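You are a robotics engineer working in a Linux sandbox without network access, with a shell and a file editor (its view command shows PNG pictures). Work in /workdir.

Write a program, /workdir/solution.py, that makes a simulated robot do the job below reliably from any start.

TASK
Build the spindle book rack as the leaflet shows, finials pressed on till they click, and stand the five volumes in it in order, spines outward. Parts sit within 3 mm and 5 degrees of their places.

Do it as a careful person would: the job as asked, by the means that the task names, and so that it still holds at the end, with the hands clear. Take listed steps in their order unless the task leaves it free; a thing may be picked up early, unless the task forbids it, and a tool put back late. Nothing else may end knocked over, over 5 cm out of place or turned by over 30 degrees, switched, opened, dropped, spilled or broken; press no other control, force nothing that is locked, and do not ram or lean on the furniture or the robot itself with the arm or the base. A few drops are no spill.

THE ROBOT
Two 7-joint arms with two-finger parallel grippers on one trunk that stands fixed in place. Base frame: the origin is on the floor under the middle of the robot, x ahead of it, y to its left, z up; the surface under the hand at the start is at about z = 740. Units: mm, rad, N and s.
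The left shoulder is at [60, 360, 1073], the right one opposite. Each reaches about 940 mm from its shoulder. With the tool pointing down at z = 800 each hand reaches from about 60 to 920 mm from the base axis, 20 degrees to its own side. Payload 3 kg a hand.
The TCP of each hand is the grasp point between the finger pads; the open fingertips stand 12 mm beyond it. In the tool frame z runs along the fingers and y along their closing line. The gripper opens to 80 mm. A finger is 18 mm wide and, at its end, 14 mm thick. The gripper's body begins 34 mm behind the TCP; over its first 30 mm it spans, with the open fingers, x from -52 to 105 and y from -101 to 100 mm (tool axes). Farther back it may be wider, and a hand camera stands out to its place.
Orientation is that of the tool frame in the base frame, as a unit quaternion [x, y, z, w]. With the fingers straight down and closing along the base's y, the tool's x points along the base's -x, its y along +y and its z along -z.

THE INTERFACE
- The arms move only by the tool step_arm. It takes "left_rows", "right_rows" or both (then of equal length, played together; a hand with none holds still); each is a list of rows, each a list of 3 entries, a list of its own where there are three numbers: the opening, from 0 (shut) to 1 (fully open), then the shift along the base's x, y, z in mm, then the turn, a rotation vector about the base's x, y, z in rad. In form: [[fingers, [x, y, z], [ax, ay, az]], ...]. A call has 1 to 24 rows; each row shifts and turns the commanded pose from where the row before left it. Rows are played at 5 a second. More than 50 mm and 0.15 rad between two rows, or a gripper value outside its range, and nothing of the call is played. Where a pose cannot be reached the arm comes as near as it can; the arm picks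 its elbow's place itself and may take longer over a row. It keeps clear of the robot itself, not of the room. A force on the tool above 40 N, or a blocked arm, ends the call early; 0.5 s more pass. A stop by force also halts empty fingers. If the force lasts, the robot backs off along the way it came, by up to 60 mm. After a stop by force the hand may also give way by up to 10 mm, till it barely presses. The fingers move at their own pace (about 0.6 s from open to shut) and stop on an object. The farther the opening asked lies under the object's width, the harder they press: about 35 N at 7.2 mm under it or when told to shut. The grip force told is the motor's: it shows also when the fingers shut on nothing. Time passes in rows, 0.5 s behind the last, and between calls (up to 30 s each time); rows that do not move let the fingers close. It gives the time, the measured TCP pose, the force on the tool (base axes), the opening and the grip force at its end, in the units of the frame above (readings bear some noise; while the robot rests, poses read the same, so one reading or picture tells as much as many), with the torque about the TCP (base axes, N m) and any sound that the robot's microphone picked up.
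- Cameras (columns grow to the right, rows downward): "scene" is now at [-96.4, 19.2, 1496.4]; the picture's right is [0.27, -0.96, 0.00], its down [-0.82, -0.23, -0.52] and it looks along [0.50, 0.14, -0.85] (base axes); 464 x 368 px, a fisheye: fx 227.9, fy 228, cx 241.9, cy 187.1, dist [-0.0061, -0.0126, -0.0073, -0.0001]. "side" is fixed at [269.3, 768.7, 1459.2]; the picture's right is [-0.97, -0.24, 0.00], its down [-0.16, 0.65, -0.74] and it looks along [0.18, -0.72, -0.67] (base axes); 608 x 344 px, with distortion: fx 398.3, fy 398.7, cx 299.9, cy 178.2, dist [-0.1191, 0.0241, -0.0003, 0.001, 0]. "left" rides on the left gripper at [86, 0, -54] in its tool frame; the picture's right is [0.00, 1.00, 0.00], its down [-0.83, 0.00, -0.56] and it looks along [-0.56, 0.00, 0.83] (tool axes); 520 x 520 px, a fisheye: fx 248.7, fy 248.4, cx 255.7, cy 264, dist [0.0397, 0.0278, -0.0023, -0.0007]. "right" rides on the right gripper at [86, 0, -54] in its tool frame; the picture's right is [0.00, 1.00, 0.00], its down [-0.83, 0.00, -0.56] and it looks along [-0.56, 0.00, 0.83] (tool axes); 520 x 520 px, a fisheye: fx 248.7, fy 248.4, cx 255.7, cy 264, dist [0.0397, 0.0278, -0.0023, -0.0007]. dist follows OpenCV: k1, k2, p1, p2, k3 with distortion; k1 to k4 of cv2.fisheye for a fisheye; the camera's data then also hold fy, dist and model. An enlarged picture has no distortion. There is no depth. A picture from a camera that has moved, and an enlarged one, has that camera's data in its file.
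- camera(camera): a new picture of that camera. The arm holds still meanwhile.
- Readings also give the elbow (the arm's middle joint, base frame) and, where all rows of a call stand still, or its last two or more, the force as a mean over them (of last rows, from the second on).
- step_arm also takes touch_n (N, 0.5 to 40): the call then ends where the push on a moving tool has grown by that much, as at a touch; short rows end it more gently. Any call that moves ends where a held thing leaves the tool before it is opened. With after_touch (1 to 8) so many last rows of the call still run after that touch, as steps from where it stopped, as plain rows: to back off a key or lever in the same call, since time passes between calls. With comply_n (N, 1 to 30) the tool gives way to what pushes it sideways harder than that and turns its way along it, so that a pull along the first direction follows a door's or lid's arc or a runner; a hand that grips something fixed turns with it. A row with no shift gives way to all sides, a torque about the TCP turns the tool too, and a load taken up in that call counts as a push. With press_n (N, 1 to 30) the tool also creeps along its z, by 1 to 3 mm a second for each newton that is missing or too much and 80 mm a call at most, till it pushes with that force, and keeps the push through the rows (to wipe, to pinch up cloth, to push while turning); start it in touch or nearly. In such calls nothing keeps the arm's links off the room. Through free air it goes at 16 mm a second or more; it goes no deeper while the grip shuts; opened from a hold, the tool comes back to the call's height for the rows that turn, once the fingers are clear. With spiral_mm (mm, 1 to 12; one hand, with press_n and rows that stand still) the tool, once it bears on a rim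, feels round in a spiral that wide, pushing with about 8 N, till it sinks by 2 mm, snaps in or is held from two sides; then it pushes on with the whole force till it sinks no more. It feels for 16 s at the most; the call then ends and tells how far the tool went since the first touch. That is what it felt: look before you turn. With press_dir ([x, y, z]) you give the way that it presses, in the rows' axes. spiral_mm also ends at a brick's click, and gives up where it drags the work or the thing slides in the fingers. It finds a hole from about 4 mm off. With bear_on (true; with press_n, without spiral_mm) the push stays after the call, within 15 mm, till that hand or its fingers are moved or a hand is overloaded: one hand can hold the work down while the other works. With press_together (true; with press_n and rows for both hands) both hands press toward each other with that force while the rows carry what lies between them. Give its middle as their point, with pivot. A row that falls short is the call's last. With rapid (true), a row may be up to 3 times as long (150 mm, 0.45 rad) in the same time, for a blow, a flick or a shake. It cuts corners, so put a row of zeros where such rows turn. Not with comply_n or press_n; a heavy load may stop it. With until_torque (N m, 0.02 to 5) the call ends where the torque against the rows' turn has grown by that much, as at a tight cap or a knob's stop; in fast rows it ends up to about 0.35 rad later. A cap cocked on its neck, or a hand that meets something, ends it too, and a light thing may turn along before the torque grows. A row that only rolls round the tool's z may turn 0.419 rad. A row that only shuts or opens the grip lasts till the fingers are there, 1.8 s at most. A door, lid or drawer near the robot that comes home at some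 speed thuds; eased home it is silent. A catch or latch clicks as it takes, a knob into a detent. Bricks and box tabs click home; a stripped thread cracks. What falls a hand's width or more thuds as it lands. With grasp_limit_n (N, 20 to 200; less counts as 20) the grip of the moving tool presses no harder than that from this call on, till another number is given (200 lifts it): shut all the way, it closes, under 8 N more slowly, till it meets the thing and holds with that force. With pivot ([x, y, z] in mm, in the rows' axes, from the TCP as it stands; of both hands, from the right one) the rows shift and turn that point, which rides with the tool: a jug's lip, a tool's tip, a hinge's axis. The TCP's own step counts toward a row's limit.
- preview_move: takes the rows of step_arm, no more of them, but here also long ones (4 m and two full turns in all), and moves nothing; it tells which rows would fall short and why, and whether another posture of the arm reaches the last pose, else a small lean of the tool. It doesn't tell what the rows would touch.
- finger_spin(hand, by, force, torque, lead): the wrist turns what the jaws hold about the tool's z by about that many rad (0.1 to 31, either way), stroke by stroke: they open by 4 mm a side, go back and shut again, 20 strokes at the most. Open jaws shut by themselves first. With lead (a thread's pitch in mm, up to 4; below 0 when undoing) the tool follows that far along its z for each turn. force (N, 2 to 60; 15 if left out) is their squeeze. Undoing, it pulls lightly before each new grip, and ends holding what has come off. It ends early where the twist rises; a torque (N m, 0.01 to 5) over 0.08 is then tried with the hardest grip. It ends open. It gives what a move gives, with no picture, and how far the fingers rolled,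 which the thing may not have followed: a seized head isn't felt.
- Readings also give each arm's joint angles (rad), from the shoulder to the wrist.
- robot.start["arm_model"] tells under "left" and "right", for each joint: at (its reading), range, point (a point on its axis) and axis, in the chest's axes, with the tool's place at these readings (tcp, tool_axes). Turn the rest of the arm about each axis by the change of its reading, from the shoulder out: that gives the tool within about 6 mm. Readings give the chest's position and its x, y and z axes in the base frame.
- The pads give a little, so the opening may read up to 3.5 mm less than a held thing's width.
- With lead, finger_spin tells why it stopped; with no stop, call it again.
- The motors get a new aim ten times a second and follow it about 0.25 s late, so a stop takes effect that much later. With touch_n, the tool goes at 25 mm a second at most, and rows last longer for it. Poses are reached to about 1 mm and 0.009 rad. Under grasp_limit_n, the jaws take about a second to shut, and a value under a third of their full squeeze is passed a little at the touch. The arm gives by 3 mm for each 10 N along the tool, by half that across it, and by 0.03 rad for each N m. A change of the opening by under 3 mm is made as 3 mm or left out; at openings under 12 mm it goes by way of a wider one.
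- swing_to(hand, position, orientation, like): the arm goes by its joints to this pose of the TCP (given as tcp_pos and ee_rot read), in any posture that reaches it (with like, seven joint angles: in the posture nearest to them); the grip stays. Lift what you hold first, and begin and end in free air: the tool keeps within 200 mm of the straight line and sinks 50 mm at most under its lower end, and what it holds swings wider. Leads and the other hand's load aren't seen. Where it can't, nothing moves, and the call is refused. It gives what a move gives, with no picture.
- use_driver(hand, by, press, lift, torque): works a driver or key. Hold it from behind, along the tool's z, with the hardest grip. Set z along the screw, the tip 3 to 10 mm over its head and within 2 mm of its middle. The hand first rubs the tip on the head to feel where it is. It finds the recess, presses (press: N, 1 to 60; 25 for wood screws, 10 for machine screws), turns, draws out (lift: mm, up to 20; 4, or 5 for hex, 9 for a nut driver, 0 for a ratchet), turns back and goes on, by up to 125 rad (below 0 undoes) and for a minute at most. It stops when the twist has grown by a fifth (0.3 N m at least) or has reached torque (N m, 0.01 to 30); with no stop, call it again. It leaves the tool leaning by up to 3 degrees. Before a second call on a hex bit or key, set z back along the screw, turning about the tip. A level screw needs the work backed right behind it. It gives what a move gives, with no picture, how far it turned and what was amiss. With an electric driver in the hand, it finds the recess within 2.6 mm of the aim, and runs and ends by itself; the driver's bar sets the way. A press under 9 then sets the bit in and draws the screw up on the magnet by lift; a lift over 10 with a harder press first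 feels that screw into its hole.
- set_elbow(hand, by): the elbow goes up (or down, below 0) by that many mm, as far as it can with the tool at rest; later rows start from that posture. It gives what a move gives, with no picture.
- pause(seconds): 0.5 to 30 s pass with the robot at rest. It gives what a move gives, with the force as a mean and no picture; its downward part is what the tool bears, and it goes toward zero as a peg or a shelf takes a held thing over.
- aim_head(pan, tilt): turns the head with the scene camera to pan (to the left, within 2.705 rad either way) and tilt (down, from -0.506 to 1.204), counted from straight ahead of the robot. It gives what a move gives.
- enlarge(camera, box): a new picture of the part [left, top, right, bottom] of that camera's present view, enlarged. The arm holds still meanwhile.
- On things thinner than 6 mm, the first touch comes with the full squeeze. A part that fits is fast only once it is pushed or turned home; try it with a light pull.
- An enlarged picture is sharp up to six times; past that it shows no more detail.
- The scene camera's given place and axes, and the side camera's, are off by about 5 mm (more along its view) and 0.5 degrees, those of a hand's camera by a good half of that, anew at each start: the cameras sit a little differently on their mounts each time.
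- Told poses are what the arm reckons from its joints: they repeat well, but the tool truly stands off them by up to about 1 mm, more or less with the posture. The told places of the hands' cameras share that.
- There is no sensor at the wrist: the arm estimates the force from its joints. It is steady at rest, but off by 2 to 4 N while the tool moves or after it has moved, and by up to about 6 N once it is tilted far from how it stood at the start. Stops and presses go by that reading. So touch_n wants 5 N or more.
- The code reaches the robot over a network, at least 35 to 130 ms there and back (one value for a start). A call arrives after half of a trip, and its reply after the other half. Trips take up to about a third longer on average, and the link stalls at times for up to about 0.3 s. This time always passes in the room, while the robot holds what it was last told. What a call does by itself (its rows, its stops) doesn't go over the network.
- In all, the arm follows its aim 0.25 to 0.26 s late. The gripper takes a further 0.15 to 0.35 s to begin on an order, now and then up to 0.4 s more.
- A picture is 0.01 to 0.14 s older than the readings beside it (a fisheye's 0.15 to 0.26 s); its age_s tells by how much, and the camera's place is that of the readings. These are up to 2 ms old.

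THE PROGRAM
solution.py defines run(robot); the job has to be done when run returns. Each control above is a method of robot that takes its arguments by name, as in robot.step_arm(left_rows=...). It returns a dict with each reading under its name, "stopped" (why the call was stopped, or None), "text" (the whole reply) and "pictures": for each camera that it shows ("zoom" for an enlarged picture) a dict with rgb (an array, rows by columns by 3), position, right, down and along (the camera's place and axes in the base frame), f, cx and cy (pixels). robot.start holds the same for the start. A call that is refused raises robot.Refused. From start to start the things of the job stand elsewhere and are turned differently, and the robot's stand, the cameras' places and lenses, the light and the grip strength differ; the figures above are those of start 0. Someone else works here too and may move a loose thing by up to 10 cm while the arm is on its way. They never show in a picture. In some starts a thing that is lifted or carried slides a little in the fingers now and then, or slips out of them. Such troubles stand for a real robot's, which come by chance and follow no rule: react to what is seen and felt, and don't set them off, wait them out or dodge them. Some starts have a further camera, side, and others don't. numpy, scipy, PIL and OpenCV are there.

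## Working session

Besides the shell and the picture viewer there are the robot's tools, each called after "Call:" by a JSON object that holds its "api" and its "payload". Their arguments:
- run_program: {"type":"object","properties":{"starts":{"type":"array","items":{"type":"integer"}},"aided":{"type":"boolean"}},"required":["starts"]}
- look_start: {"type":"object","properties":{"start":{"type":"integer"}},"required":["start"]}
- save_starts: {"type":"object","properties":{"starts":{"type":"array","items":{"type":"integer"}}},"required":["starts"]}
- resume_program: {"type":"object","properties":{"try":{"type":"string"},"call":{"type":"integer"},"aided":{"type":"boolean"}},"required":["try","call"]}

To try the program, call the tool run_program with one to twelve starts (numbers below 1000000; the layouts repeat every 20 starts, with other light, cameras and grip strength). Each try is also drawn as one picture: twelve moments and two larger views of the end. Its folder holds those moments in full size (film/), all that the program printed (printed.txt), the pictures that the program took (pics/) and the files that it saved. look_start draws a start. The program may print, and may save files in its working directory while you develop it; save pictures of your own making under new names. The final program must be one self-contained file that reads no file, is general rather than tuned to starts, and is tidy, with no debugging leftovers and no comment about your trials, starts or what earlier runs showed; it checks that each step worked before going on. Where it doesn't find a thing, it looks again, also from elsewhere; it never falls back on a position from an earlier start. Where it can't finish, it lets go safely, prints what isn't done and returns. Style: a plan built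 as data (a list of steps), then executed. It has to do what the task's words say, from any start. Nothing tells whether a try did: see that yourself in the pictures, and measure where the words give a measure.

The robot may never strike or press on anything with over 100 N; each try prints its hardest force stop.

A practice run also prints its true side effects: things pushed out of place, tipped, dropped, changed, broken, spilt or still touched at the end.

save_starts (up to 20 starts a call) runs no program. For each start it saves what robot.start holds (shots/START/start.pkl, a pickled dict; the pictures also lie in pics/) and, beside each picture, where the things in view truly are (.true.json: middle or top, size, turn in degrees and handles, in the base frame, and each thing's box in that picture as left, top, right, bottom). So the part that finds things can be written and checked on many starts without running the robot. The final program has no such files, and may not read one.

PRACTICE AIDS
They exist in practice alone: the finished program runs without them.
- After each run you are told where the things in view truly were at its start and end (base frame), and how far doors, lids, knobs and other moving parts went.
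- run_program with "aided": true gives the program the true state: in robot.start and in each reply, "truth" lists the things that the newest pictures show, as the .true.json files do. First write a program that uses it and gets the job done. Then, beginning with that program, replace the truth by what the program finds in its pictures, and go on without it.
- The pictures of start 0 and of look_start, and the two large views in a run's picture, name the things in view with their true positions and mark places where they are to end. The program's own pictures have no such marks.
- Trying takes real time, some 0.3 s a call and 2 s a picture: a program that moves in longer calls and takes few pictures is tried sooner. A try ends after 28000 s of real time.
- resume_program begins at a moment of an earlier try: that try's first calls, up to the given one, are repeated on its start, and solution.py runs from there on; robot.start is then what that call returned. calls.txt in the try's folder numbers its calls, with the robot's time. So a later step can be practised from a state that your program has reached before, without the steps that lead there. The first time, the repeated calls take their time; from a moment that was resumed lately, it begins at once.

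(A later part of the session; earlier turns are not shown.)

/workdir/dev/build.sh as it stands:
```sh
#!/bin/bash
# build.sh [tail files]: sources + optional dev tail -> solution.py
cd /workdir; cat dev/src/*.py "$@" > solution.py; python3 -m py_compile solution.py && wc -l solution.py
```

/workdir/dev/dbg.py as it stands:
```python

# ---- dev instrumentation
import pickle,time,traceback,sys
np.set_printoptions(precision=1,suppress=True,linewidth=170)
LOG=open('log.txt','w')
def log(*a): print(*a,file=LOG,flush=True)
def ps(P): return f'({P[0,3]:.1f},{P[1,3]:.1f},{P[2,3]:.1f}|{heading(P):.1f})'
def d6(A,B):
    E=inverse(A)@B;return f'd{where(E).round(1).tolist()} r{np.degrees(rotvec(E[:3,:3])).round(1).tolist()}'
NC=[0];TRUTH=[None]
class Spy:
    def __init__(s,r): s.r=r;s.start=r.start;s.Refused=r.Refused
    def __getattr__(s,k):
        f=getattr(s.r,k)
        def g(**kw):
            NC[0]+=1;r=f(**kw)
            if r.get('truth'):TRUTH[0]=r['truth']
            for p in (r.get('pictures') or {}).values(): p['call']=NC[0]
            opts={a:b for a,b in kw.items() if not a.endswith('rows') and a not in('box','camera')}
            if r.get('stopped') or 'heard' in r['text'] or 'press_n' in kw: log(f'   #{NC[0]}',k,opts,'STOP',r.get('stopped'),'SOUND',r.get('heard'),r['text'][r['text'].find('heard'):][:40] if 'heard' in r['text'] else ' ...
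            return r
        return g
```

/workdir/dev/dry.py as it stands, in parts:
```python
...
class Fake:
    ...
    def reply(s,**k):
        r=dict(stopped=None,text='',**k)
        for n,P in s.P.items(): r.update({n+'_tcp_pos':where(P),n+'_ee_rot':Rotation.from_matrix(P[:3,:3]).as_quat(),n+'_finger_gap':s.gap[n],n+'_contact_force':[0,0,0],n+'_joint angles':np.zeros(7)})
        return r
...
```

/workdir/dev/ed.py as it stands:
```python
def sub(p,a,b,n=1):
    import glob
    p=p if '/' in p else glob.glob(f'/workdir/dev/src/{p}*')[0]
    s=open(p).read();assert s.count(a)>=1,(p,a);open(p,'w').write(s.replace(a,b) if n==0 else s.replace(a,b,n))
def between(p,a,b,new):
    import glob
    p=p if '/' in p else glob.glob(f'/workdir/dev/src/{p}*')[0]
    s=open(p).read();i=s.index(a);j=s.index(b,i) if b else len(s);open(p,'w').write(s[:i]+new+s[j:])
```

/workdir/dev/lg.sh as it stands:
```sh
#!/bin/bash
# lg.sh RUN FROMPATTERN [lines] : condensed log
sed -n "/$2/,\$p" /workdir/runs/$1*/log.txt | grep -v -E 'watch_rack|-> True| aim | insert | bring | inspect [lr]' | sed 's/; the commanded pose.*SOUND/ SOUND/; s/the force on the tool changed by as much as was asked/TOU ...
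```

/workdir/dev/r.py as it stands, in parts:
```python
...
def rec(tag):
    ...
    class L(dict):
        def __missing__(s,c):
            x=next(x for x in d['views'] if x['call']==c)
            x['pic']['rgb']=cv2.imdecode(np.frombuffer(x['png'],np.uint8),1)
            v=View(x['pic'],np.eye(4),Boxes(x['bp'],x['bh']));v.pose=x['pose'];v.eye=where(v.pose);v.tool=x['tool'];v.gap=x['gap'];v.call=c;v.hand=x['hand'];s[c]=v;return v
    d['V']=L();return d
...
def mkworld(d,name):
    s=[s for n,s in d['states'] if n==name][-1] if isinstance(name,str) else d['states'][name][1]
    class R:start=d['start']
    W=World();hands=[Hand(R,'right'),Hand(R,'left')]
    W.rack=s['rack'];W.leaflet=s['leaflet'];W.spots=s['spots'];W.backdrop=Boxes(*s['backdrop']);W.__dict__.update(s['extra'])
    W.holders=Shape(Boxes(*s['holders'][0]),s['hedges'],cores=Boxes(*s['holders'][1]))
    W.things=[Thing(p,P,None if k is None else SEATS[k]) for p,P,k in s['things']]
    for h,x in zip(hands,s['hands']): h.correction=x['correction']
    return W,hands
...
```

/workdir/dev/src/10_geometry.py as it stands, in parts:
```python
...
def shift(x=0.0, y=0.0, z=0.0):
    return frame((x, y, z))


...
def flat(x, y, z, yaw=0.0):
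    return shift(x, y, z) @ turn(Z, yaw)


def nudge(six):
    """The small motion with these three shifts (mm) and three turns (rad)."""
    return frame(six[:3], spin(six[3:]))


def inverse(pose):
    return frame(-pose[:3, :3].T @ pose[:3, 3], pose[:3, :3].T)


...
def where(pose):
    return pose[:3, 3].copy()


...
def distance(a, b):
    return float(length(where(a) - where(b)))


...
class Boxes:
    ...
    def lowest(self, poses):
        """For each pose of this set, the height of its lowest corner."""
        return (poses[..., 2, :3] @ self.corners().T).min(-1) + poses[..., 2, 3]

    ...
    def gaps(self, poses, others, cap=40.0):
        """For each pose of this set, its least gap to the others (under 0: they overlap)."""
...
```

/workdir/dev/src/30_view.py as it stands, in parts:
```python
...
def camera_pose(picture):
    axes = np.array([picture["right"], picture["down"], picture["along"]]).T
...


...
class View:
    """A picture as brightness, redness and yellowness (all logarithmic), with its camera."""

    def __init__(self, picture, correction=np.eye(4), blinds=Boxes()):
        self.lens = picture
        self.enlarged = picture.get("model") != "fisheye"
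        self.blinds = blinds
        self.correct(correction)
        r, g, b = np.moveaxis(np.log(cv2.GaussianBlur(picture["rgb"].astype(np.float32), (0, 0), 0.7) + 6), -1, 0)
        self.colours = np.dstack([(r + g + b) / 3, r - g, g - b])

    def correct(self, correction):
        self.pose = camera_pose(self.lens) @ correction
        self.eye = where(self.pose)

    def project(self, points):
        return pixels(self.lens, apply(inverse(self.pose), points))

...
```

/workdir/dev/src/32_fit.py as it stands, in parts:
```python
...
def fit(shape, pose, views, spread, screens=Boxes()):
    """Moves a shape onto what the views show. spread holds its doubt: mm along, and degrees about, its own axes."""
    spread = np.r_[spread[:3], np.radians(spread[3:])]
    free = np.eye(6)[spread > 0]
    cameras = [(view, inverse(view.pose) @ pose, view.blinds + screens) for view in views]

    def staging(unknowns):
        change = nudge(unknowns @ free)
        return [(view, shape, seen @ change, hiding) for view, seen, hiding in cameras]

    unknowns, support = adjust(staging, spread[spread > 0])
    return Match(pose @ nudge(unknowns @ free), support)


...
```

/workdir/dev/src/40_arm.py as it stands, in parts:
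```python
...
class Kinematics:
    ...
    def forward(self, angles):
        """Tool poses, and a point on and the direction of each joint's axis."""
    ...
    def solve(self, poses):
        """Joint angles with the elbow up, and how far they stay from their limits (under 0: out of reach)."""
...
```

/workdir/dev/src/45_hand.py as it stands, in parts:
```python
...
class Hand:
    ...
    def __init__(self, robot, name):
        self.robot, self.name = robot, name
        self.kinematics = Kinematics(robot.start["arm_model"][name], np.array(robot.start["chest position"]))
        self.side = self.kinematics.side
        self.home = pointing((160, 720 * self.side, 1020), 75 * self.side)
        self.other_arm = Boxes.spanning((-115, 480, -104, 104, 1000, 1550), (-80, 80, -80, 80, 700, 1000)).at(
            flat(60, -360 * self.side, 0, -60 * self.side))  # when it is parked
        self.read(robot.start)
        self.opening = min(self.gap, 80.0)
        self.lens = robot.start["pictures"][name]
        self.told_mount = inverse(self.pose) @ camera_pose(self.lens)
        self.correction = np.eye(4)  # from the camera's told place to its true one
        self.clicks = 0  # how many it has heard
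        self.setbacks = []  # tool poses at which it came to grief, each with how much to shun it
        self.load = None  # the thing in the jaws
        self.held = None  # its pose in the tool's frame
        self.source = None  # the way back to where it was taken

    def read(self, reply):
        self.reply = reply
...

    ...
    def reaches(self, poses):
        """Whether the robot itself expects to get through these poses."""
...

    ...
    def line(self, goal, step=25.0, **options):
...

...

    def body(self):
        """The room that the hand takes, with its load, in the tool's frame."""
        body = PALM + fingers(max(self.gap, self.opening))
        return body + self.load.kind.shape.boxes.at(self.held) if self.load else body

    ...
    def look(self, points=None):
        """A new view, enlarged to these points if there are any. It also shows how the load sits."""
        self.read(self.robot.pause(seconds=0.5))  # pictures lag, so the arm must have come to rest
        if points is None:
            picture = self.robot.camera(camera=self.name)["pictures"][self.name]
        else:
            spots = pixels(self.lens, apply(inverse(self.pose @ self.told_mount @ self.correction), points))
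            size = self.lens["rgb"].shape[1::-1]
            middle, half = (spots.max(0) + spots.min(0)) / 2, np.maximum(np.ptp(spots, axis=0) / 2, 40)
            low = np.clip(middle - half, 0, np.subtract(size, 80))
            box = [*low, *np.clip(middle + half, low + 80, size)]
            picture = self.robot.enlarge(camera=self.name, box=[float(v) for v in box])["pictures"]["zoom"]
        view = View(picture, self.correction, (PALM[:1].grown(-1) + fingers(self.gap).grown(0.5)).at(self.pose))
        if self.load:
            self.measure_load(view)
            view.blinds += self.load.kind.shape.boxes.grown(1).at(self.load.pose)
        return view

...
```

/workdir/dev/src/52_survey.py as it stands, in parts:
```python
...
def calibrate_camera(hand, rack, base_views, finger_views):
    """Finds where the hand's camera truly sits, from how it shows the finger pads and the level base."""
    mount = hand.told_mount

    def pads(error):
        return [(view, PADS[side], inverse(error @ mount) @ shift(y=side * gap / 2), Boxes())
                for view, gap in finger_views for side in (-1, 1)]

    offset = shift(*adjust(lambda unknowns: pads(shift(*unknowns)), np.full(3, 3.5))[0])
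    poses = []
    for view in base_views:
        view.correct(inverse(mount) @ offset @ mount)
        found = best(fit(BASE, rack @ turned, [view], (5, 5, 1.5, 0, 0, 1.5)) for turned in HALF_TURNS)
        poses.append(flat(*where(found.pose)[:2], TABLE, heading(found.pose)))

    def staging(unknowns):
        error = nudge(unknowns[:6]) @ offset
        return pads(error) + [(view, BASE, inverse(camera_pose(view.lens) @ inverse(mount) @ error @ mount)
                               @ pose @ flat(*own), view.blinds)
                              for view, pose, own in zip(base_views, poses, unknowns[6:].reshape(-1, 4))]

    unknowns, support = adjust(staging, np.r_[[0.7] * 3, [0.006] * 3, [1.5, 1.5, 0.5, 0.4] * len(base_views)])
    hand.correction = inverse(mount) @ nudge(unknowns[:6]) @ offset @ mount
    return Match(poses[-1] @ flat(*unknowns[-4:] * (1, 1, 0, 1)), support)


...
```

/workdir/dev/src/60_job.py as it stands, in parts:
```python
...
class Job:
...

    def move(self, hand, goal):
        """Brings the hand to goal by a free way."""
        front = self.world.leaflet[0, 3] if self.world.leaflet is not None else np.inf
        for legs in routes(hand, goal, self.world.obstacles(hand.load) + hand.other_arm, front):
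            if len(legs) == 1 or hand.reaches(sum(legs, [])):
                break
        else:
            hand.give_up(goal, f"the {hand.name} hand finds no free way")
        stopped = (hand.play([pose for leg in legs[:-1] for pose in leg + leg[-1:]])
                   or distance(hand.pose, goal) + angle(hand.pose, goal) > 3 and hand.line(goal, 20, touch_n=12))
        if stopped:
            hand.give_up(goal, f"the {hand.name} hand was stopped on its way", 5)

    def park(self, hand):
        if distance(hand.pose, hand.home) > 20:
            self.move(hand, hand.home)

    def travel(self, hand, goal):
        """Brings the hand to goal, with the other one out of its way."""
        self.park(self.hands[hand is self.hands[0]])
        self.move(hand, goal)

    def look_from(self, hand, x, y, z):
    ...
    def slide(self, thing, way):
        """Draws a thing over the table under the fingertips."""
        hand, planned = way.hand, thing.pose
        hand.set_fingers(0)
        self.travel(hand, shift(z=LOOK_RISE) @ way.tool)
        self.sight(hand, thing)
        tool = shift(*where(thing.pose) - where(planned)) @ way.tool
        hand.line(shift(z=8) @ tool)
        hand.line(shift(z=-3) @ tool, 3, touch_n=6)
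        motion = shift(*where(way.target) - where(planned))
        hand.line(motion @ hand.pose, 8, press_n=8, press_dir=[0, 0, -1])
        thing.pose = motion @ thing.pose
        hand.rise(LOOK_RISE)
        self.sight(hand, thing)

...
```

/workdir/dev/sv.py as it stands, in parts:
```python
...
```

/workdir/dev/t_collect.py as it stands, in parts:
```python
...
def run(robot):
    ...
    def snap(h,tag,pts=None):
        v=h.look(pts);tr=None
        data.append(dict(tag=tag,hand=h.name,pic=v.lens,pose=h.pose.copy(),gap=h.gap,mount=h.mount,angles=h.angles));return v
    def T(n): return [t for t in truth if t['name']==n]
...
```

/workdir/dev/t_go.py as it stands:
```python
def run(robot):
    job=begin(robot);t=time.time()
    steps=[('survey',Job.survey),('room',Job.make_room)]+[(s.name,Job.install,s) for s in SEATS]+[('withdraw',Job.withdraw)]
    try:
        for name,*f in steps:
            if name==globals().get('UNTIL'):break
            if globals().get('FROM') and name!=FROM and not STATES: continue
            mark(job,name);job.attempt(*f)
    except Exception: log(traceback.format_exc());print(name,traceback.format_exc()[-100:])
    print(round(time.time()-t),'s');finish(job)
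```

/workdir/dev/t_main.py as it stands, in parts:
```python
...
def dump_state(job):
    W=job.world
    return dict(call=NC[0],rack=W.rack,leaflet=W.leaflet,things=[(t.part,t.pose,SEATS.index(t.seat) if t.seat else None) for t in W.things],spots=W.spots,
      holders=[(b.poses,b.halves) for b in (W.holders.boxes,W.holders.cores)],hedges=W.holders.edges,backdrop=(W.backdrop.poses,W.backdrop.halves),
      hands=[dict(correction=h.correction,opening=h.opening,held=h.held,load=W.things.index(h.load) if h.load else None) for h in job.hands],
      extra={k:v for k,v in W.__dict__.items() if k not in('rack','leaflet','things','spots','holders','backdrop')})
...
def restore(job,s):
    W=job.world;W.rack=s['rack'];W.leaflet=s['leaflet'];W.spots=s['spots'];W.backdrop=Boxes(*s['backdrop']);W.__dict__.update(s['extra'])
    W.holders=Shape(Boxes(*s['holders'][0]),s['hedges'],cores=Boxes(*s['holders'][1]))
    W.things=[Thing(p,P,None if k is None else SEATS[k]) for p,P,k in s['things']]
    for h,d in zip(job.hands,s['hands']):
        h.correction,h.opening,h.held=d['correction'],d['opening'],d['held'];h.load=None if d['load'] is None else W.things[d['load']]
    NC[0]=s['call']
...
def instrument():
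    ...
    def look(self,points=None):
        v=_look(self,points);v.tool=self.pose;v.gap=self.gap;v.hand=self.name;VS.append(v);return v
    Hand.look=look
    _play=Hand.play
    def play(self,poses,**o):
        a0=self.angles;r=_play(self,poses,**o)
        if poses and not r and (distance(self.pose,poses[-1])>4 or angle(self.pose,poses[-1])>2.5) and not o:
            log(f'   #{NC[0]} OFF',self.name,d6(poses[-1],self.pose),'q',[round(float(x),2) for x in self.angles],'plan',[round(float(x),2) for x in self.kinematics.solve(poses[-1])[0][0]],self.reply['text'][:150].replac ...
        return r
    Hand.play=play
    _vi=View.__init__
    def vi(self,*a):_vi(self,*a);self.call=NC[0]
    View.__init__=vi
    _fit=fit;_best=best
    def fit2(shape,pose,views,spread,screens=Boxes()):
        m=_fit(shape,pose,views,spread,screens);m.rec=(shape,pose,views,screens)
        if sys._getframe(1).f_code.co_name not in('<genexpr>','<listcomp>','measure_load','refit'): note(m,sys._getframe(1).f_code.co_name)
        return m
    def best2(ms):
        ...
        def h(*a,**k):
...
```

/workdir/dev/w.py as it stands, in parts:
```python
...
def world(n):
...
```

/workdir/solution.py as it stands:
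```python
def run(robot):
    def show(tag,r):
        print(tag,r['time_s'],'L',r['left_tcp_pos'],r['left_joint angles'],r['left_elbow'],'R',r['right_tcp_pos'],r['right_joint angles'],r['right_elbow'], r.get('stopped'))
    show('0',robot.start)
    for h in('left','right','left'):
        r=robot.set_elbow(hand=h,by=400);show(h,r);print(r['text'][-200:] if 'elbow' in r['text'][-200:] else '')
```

```bash
cd /workdir/dev; cat > /tmp/e.py <<'EOF'
from ed import *
between('30','    def __init__(self, picture, correction','        r, g, b','''    def __init__(self, picture, tool, mount, blinds):
        self.lens, self.tool, self.blinds = picture, tool, blinds
        self.enlarged = picture.get("model") != "fisheye"
        self.set_mount(mount)
''')
between('30','    def correct(','    def project','''    def set_mount(self, mount):
        self.pose = self.tool @ mount
        self.eye = where(self.pose)

''')
sub('30','"""A picture as brightness, redness and yellowness (all logarithmic), with its camera."""','"""A hand\'s picture as brightness, redness and yellowness (all logarithmic), with its camera."""')
between('45','        self.told_mount =','        self.clicks','''        self.mount = inverse(self.pose) @ camera_pose(self.lens)  # the camera's pose in the tool's frame
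''')
sub('45','self.pose @ self.told_mount @ self.correction','self.pose @ self.mount')
sub('45','View(picture, self.correction, ','View(picture, self.pose, self.mount, ')
sub('52','mount = hand.told_mount','mount = hand.mount')
sub('52','view.correct(inverse(mount) @ offset @ mount)','view.set_mount(offset @ mount)')
between('52','        return pads(error) + [(view, BASE','\n    unknowns, support','''        return pads(error) + [(view, BASE, inverse(view.tool @ error @ mount) @ pose @ flat(*own), view.blinds)
                              for view, pose, own in zip(base_views, poses, unknowns[6:].reshape(-1, 4))]
''')
sub('52','hand.correction = inverse(mount) @ nudge(unknowns[:6]) @ offset @ mount','hand.mount = nudge(unknowns[:6]) @ offset @ mount')
sub('45','''    def body(self):''','''    def posture(self):
        """The joint angles that the planning counts on for the present pose."""
        return self.kinematics.solve(self.pose)[0][0]

    def strays(self):
        return abs(self.angles - self.posture())[2] > 0.5

    def lift_elbow(self):
        self.read(self.robot.set_elbow(hand=self.name, by=400))

    def swing_back(self):
        """Takes the posture that is counted on; meanwhile the tool leaves its place a little."""
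        with contextlib.suppress(self.robot.Refused):
            self.read(self.robot.swing_to(hand=self.name, position=where(self.pose).tolist(), like=self.posture().tolist(),
                                          orientation=self.reply[self.name + "_ee_rot"]))

    def body(self):''')
sub('60','''    def move(self, hand, goal):
        """Brings the hand to goal by a free way."""
''','''    def straighten(self, hand):
        """Brings an arm whose elbow has strayed back into its usual posture, as far as there is room for that."""
        if hand.strays():
            hand.lift_elbow()
        if hand.strays():
            body, obstacles = hand.body(), self.world.obstacles(hand.load)
            up = shift(z=max(0.0, CLEAR_HEIGHTS[1] - body.lowest(hand.pose)))
            swing = up @ hand.kinematics.forward(np.linspace(hand.angles, hand.posture(), 12))[0]
            if body.gaps(swing, obstacles).min() > 30 and hand.reaches([up @ hand.pose]):
                hand.line(up @ hand.pose)
                hand.swing_back()

    def move(self, hand, goal):
        """Brings the hand to goal by a free way."""
''')
sub('60','''        self.park(self.hands[hand is self.hands[0]])
        self.move(hand, goal)''','''        self.park(self.hands[hand is self.hands[0]])
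        self.straighten(hand)
        self.move(hand, goal)''')
sub('60','''> 20:
            self.move(hand, hand.home)''','''> 20:
            self.straighten(hand)
            self.move(hand, hand.home)
            self.straighten(hand)''')
D='/workdir/dev/t_main.py'
sub(D,'correction=h.correction','mount=h.mount');sub(D,"h.correction,h.opening,h.held=d['correction']","h.mount,h.opening,h.held=d['mount']")
sub(D,'v.tool=self.pose;','')
sub(D,'''    _vi=View''','''    def wrapq(n):
        f=getattr(Hand,n)
        def g(self):
            a=self.angles;P=self.pose;f(self);log(f'   #{NC[0]} {n}',self.name,ps(P),'q',a.round(1).tolist()[:3],'->',self.angles.round(1).tolist()[:3],'plan',self.posture().round(1).tolist()[:3],f'{distance(P,self.pose):.1f}')
        setattr(Hand,n,g)
    wrapq('lift_elbow');wrapq('swing_back')
    _vi=View''')
sub('/workdir/dev/r.py',"View(x['pic'],np.eye(4),Boxes","View(x['pic'],x['tool'],np.eye(4),Boxes")
sub('/workdir/dev/r.py',"h.correction=x['correction']","h.mount=x.get('mount',h.mount)")
EOF
python3 -c "exec(open('/tmp/e.py').read())"; grep -n 'correct' src/*.py *.py | grep -v '^old' | cut -c1-120 | head; cd ..; dev/build.sh dev/dbg.py dev/t_main.py dev/t_go.py; dev/lg.sh 037_start103 '#548 install' 200 200 | grep -v -E 're_rack|load @|ure_pin' | head -70
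```

```text
t_survey.py:13:      holders=(W.holders.boxes.poses,W.holders.boxes.halves),backdrop=(W.backdrop.poses,W.backdrop.halves
x1.py:30:    """arrive at p from above, correcting the measured error on the way"""
2096 solution.py
#548 install front left finial
 #548 detour finial(646.1,-324.2,749.0|114.5) front left finial
  -> (Way[right c2.2 [638.0, -306.0, 754.0] yaw114 lean[0.0, -0.0] rel0.0],Way[right c1.3 [350.0, 25.0, 754.0] yaw90 lean[0.0, -0.0] rel0.0])  
 #548 relocate finial(646.1,-324.2,749.0|114.5) Way[right c2.2 [638.0, -306.0, 754.0] yaw114 lean[0.0, -0.0] rel0.0] Way[right c1.3 [350.0, 25.0, 754.0] yaw90 lean[0.0, -0.0] rel0.0]
  #548 grasp finial(646.1,-324.2,749.0|114.5) Way[right c2.2 [638.0, -306.0, 754.0] yaw114 lean[0.0, -0.0] rel0.0]
   resting @554 s0.62 d[1.4, -2.8, 26.4] r[-172.6, -0.0, 9.0]
   !! the finial lies otherwise than it did
  !! the finial lies otherwise than it did
 !! the finial lies otherwise than it did
#554 recover
#554 install front left finial
 #554 grasp finial(637.7,-299.0,749.0|-72.7) Way[right c9.0 [644.0, -318.0, 756.0] yaw-73 lean[0.0, 42.0] rel0.0]
  resting @561 s0.77 d[-0.0, 1.6, -0.9] r[0.3, 0.0, -0.0]
  -> None gap18.0 
  -> Way[right c5.2 [492.0, 174.0, 866.0] yaw28 lean[-0.0, -45.0] rel0]  
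 #583 push_on right Way[right c5.2 [492.0, 174.0, 866.0] yaw28 lean[-0.0, -45.0] rel0]
   #586 step_arm {'touch_n': 28} STOP None SOUND snap heard: snap
   #588 OFF right d[8.9, 0.2, 6.3] r[0.0, 1.1, -0.0] q [0.63, 0.55, 0.24, 1.9, -1.76, 0.34, 1.96] plan [0.87, 0.51, -0.03, 1.9, -1.71, 0.24, 2.0] time_s: 874.8 left_tcp_pos: [160.3, 720.0, 1019.8] lef
  inspect @590 s0.77 d[-0.8, 1.0, 0.1] r[-0.1, -0.0, 0.0]
  -> (-0.8,1.0,0.1|0.0)  
#590 install front right finial
 #590 detour finial(754.8,-322.9,749.0|136.2) front right finial
  -> (Way[right c7.2 [736.0, -309.0, 756.0] yaw-4 lean[0.0, -22.0] rel0.0],Way[right c7.8 [353.0, 131.0, 756.0] yaw130 lean[-0.0, -22.0] rel0.0])  
 #590 relocate finial(754.8,-322.9,749.0|136.2) Way[right c7.2 [736.0, -309.0, 756.0] yaw-4 lean[0.0, -22.0] rel0.0] Way[right c7.8 [353.0, 131.0, 756.0] yaw130 lean[-0.0, -22.0] rel0.0]
  #590 grasp finial(754.8,-322.9,749.0|136.2) Way[right c7.2 [736.0, -309.0, 756.0] yaw-4 lean[0.0, -22.0] rel0.0]
   resting @597 s0.66 d[1.4, 4.2, 25.8] r[164.1, 0.0, -8.6]
   !! the finial lies otherwise than it did
  !! the finial lies otherwise than it did
 !! the finial lies otherwise than it did
#597 recover
#597 install front right finial
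 #597 slide finial(733.3,-308.0,749.0|-28.2) Way[right c6.5 [742.0, -315.0, 775.0] yaw0 lean[0.0, -20.0] rel0.0]
  resting @601 s0.64 d[-0.0, 0.1, -0.1] r[0.4, 0.0, -0.0]
   #604 step_arm {'press_n': 8, 'press_dir': [0, 0, -1]} STOP None SOUND None 
  resting @607 s0.38 d[1.5, 6.9, 28.4] r[-178.1, -0.0, 9.3]
  !! the finial is not where it was
 !! the finial is not where it was
#607 recover
 #608 look_round
#654 install front right finial
 #654 detour finial(750.3,-324.6,749.0|131.2) front right finial
  -> (Way[right c7.2 [733.0, -309.0, 756.0] yaw-9 lean[-0.0, -22.0] rel0.0],Way[right c7.8 [353.0, 131.0, 756.0] yaw130 lean[-0.0, -22.0] rel0.0])  
 #654 relocate finial(750.3,-324.6,749.0|131.2) Way[right c7.2 [733.0, -309.0, 756.0] yaw-9 lean[-0.0, -22.0] rel0.0] Way[right c7.8 [353.0, 131.0, 756.0] yaw130 lean[-0.0, -22.0] rel0.0]
  #654 grasp finial(750.3,-324.6,749.0|131.2) Way[right c7.2 [733.0, -309.0, 756.0] yaw-9 lean[-0.0, -22.0] rel0.0]
   resting @663 s0.61 d[1.3, 4.1, 25.1] r[162.8, 0.0, -8.5]
   !! the finial lies otherwise than it did
  !! the finial lies otherwise than it did
 !! the finial lies otherwise than it did
#663 recover
#663 install front right finial
 #663 slide finial(730.7,-308.3,749.0|-31.9) Way[right c5.7 [739.0, -317.0, 775.0] yaw0 lean[0.0, -20.0] rel0.0]
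  resting @667 s0.62 d[0.0, -0.4, 0.7] r[0.3, 0.0, -0.0]
   #670 step_arm {'press_n': 8, 'press_dir': [0, 0, -1]} STOP None SOUND None 
  resting @673 s0.31 d[1.6, 9.6, 31.4] r[173.4, 0.0, -9.1]
  !! the finial is not where it was
 !! the finial is not where it was
#673 recover
 #674 look_round
#720 install front right finial
 #720 detour finial(747.5,-323.7,749.0|131.9) front right finial
  -> (Way[right c7.2 [730.0, -308.0, 756.0] yaw-8 lean[-0.0, -22.0] rel0.0],Way[right c7.8 [353.0, 131.0, 756.0] yaw130 lean[-0.0, -22.0] rel0.0])  
 #720 relocate finial(747.5,-323.7,749.0|131.9) Way[right c7.2 [730.0, -308.0, 756.0] yaw-8 lean[-0.0, -22.0] rel0.0] Way[right c7.8 [353.0, 131.0, 756.0] yaw130 lean[-0.0, -22.0] rel0.0]
  #720 grasp finial(747.5,-323.7,749.0|131.9) Way[right c7.2 [730.0, -308.0, 756.0] yaw-8 lean[-0.0, -22.0] rel0.0]
   resting @729 s0.62 d[1.3, 3.8, 24.8] r[164.8, -0.0, -8.6]
   !! the finial lies otherwise than it did
  !! the finial lies otherwise than it did
 !! the finial lies otherwise than it did
#729 recover
#729 install front right finial
 #729 detour finial(728.1,-307.7,749.0|-33.2) front right finial
```

```bash
cd /workdir; python3 dev/r.py 037_start103 597 601 607 597n 601n 607n
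```

```text
(no output)
```

View /workdir/tmp/o.png

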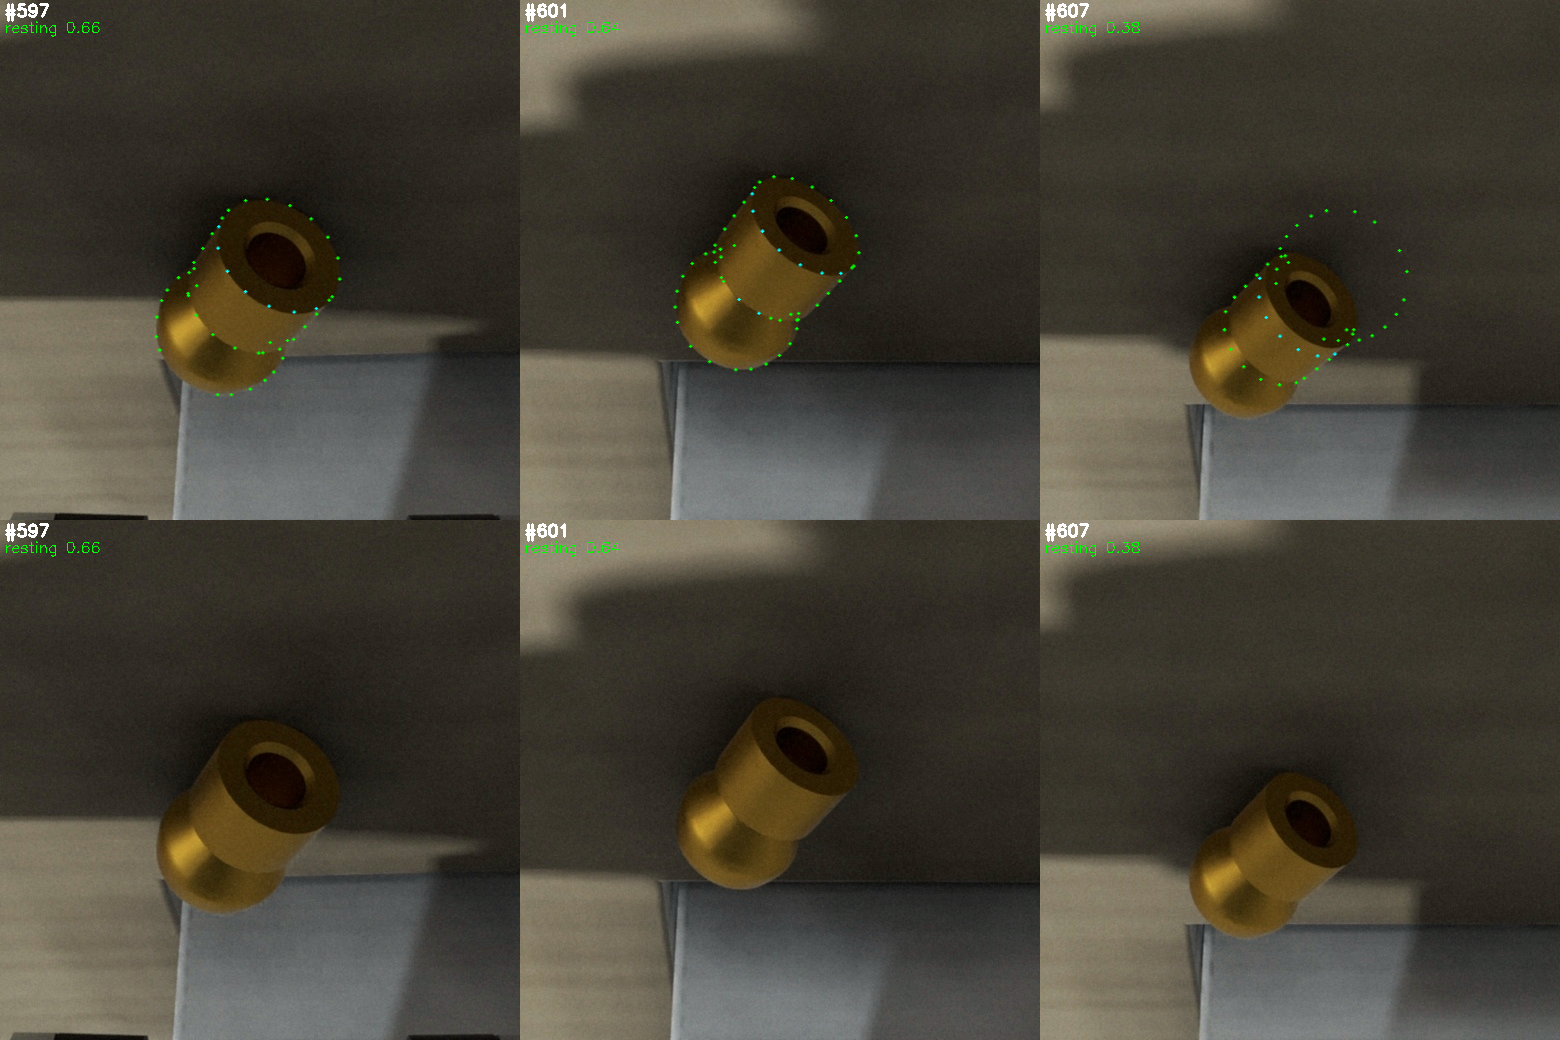

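```bash
cd /workdir; python3 dev/r.py 037_start103 map18 37n 41n; dev/lg.sh 037_start103 '#729 install' 200 200 | grep -v -E 're_rack|load @|ure_pin' | head -12
```

```text
#729 install front right finial
 #729 detour finial(728.1,-307.7,749.0|-33.2) front right finial
  -> (Way[right c10.0 [747.0, -319.0, 756.0] yaw-13 lean[-0.0, -22.0] rel0.0],Way[right c5.8 [349.0, 28.0, 756.0] yaw110 lean[-0.0, -22.0] rel0.0])  
 #729 relocate finial(728.1,-307.7,749.0|-33.2) Way[right c10.0 [747.0, -319.0, 756.0] yaw-13 lean[-0.0, -22.0] rel0.0] Way[right c5.8 [349.0, 28.0, 756.0] yaw110 lean[-0.0, -22.0] rel0.0]
  #729 grasp finial(728.1,-307.7,749.0|-33.2) Way[right c10.0 [747.0, -319.0, 756.0] yaw-13 lean[-0.0, -22.0] rel0.0]
   resting @733 s0.60 d[0.0, 0.3, 0.0] r[0.2, -0.0, -0.0]
   -> None gap17.4 
  #737 set_down Way[right c5.8 [349.0, 28.0, 756.0] yaw110 lean[-0.0, -22.0] rel0.0]
   #742 step_arm {'touch_n': 6} STOP stopped in row 8 (right hand): TOUCH SOUND None 
   resting @746 s0.65 d[-0.1, -4.3, -2.4] r[-12.4, -0.0, 0.7]
 #746 grasp finial(354.3,3.0,749.0|102.5) Way[right c5.3 [350.0, 23.0, 756.0] yaw102 lean[-0.0, 54.0] rel0.0]
  resting @753 s0.76 d[0.1, 0.2, 1.1] r[0.3, 0.0, -0.0]Traceback (most recent call last):
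  File "/workdir/dev/r.py", line 37, in <module>
    elif a.endswith('n'): ims.append(overlay(d,int(a[:-1]),dots=False))
                                     ~~~~~~~^^^^^^^^^^^^^^^^^^^^^^^^^^
  File "/workdir/dev/r.py", line 14, in overlay
    im=np.clip(d['V'][c].lens['rgb'][:,:,::-1]*float(gain),0,255).astype(np.uint8).copy();k=0
               ~~~~~~^^^
  File "/workdir/dev/r.py", line 9, in __missing__
    x=next(x for x in d['views'] if x['call']==c)
StopIteration
```

View /workdir/tmp/o.png

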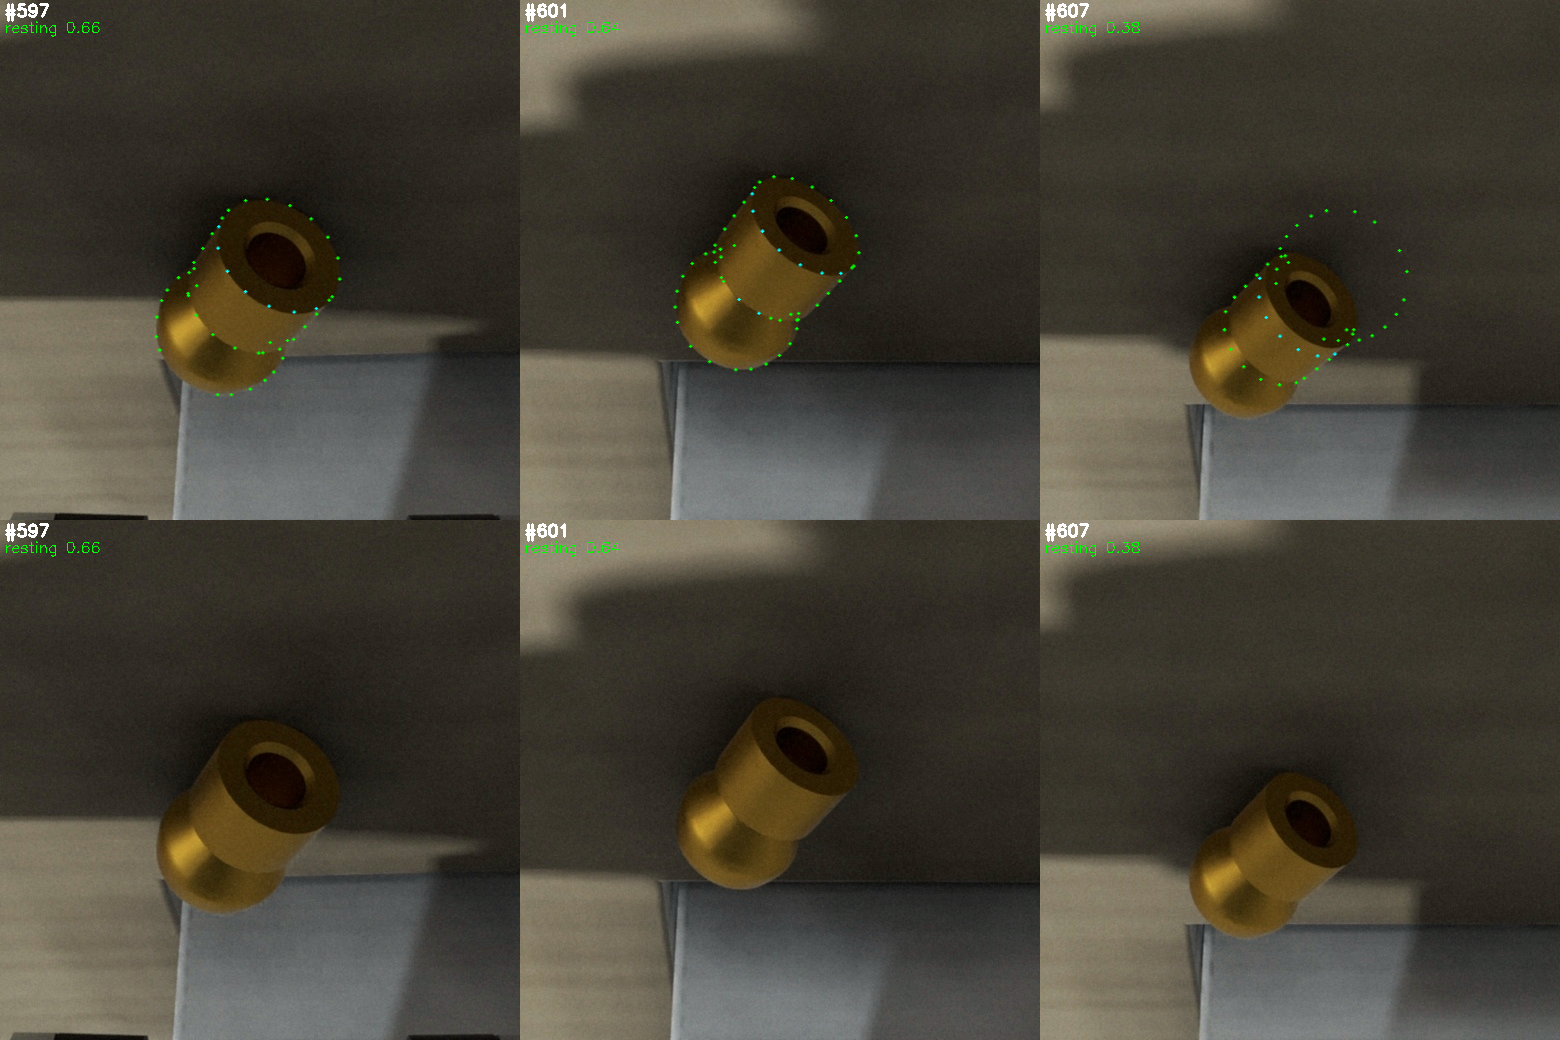

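```bash
cd /workdir; sed -i "s/x=next(x for x in d\['views'\] if x\['call'\]==c)/x=min(d['views'],key=lambda x:abs(x['call']-c))/" dev/r.py; python3 dev/r.py 037_start103 map15 36n 40n; sed -n 598,607p runs/037_start103/calls.txt
```

```text
598 895.8 s step_arm
599 897.4 s step_arm
600 898.5 s pause
601 898.6 s enlarge
602 900.0 s step_arm
603 901.6 s step_arm
604 903.0 s step_arm
605 904.4 s step_arm
606 905.5 s pause
607 905.6 s enlarge
```

View /workdir/tmp/o.png

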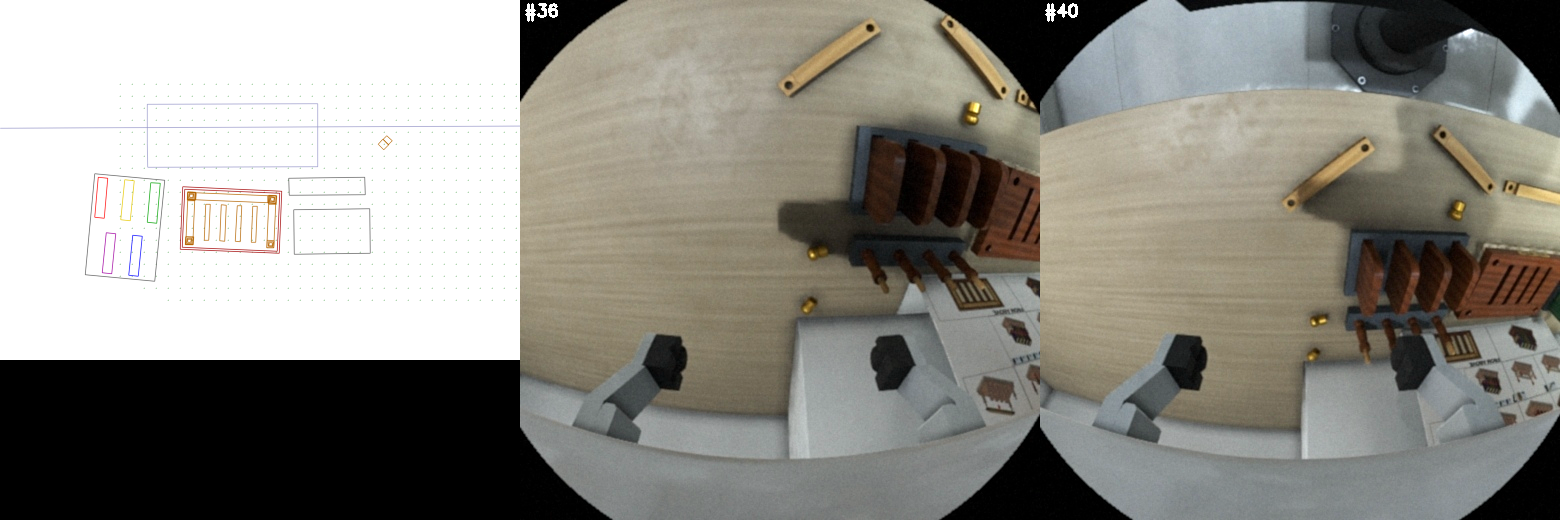

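```bash
cd /workdir/dev; cat > /tmp/e.py <<'EOF'
from ed import *
sub('60','hand.line(shift(z=-3) @ tool, 3, touch_n=6)','hand.line(shift(z=-10) @ tool, 3, touch_n=6)')
sub('/workdir/dev/t_go.py',"def run(robot):","TRIES=5\ndef run(robot):")
EOF
python3 -c "exec(open('/tmp/e.py').read())"; cd ..; dev/build.sh dev/dbg.py dev/t_main.py dev/t_go.py
```

```text
2097 solution.py
```

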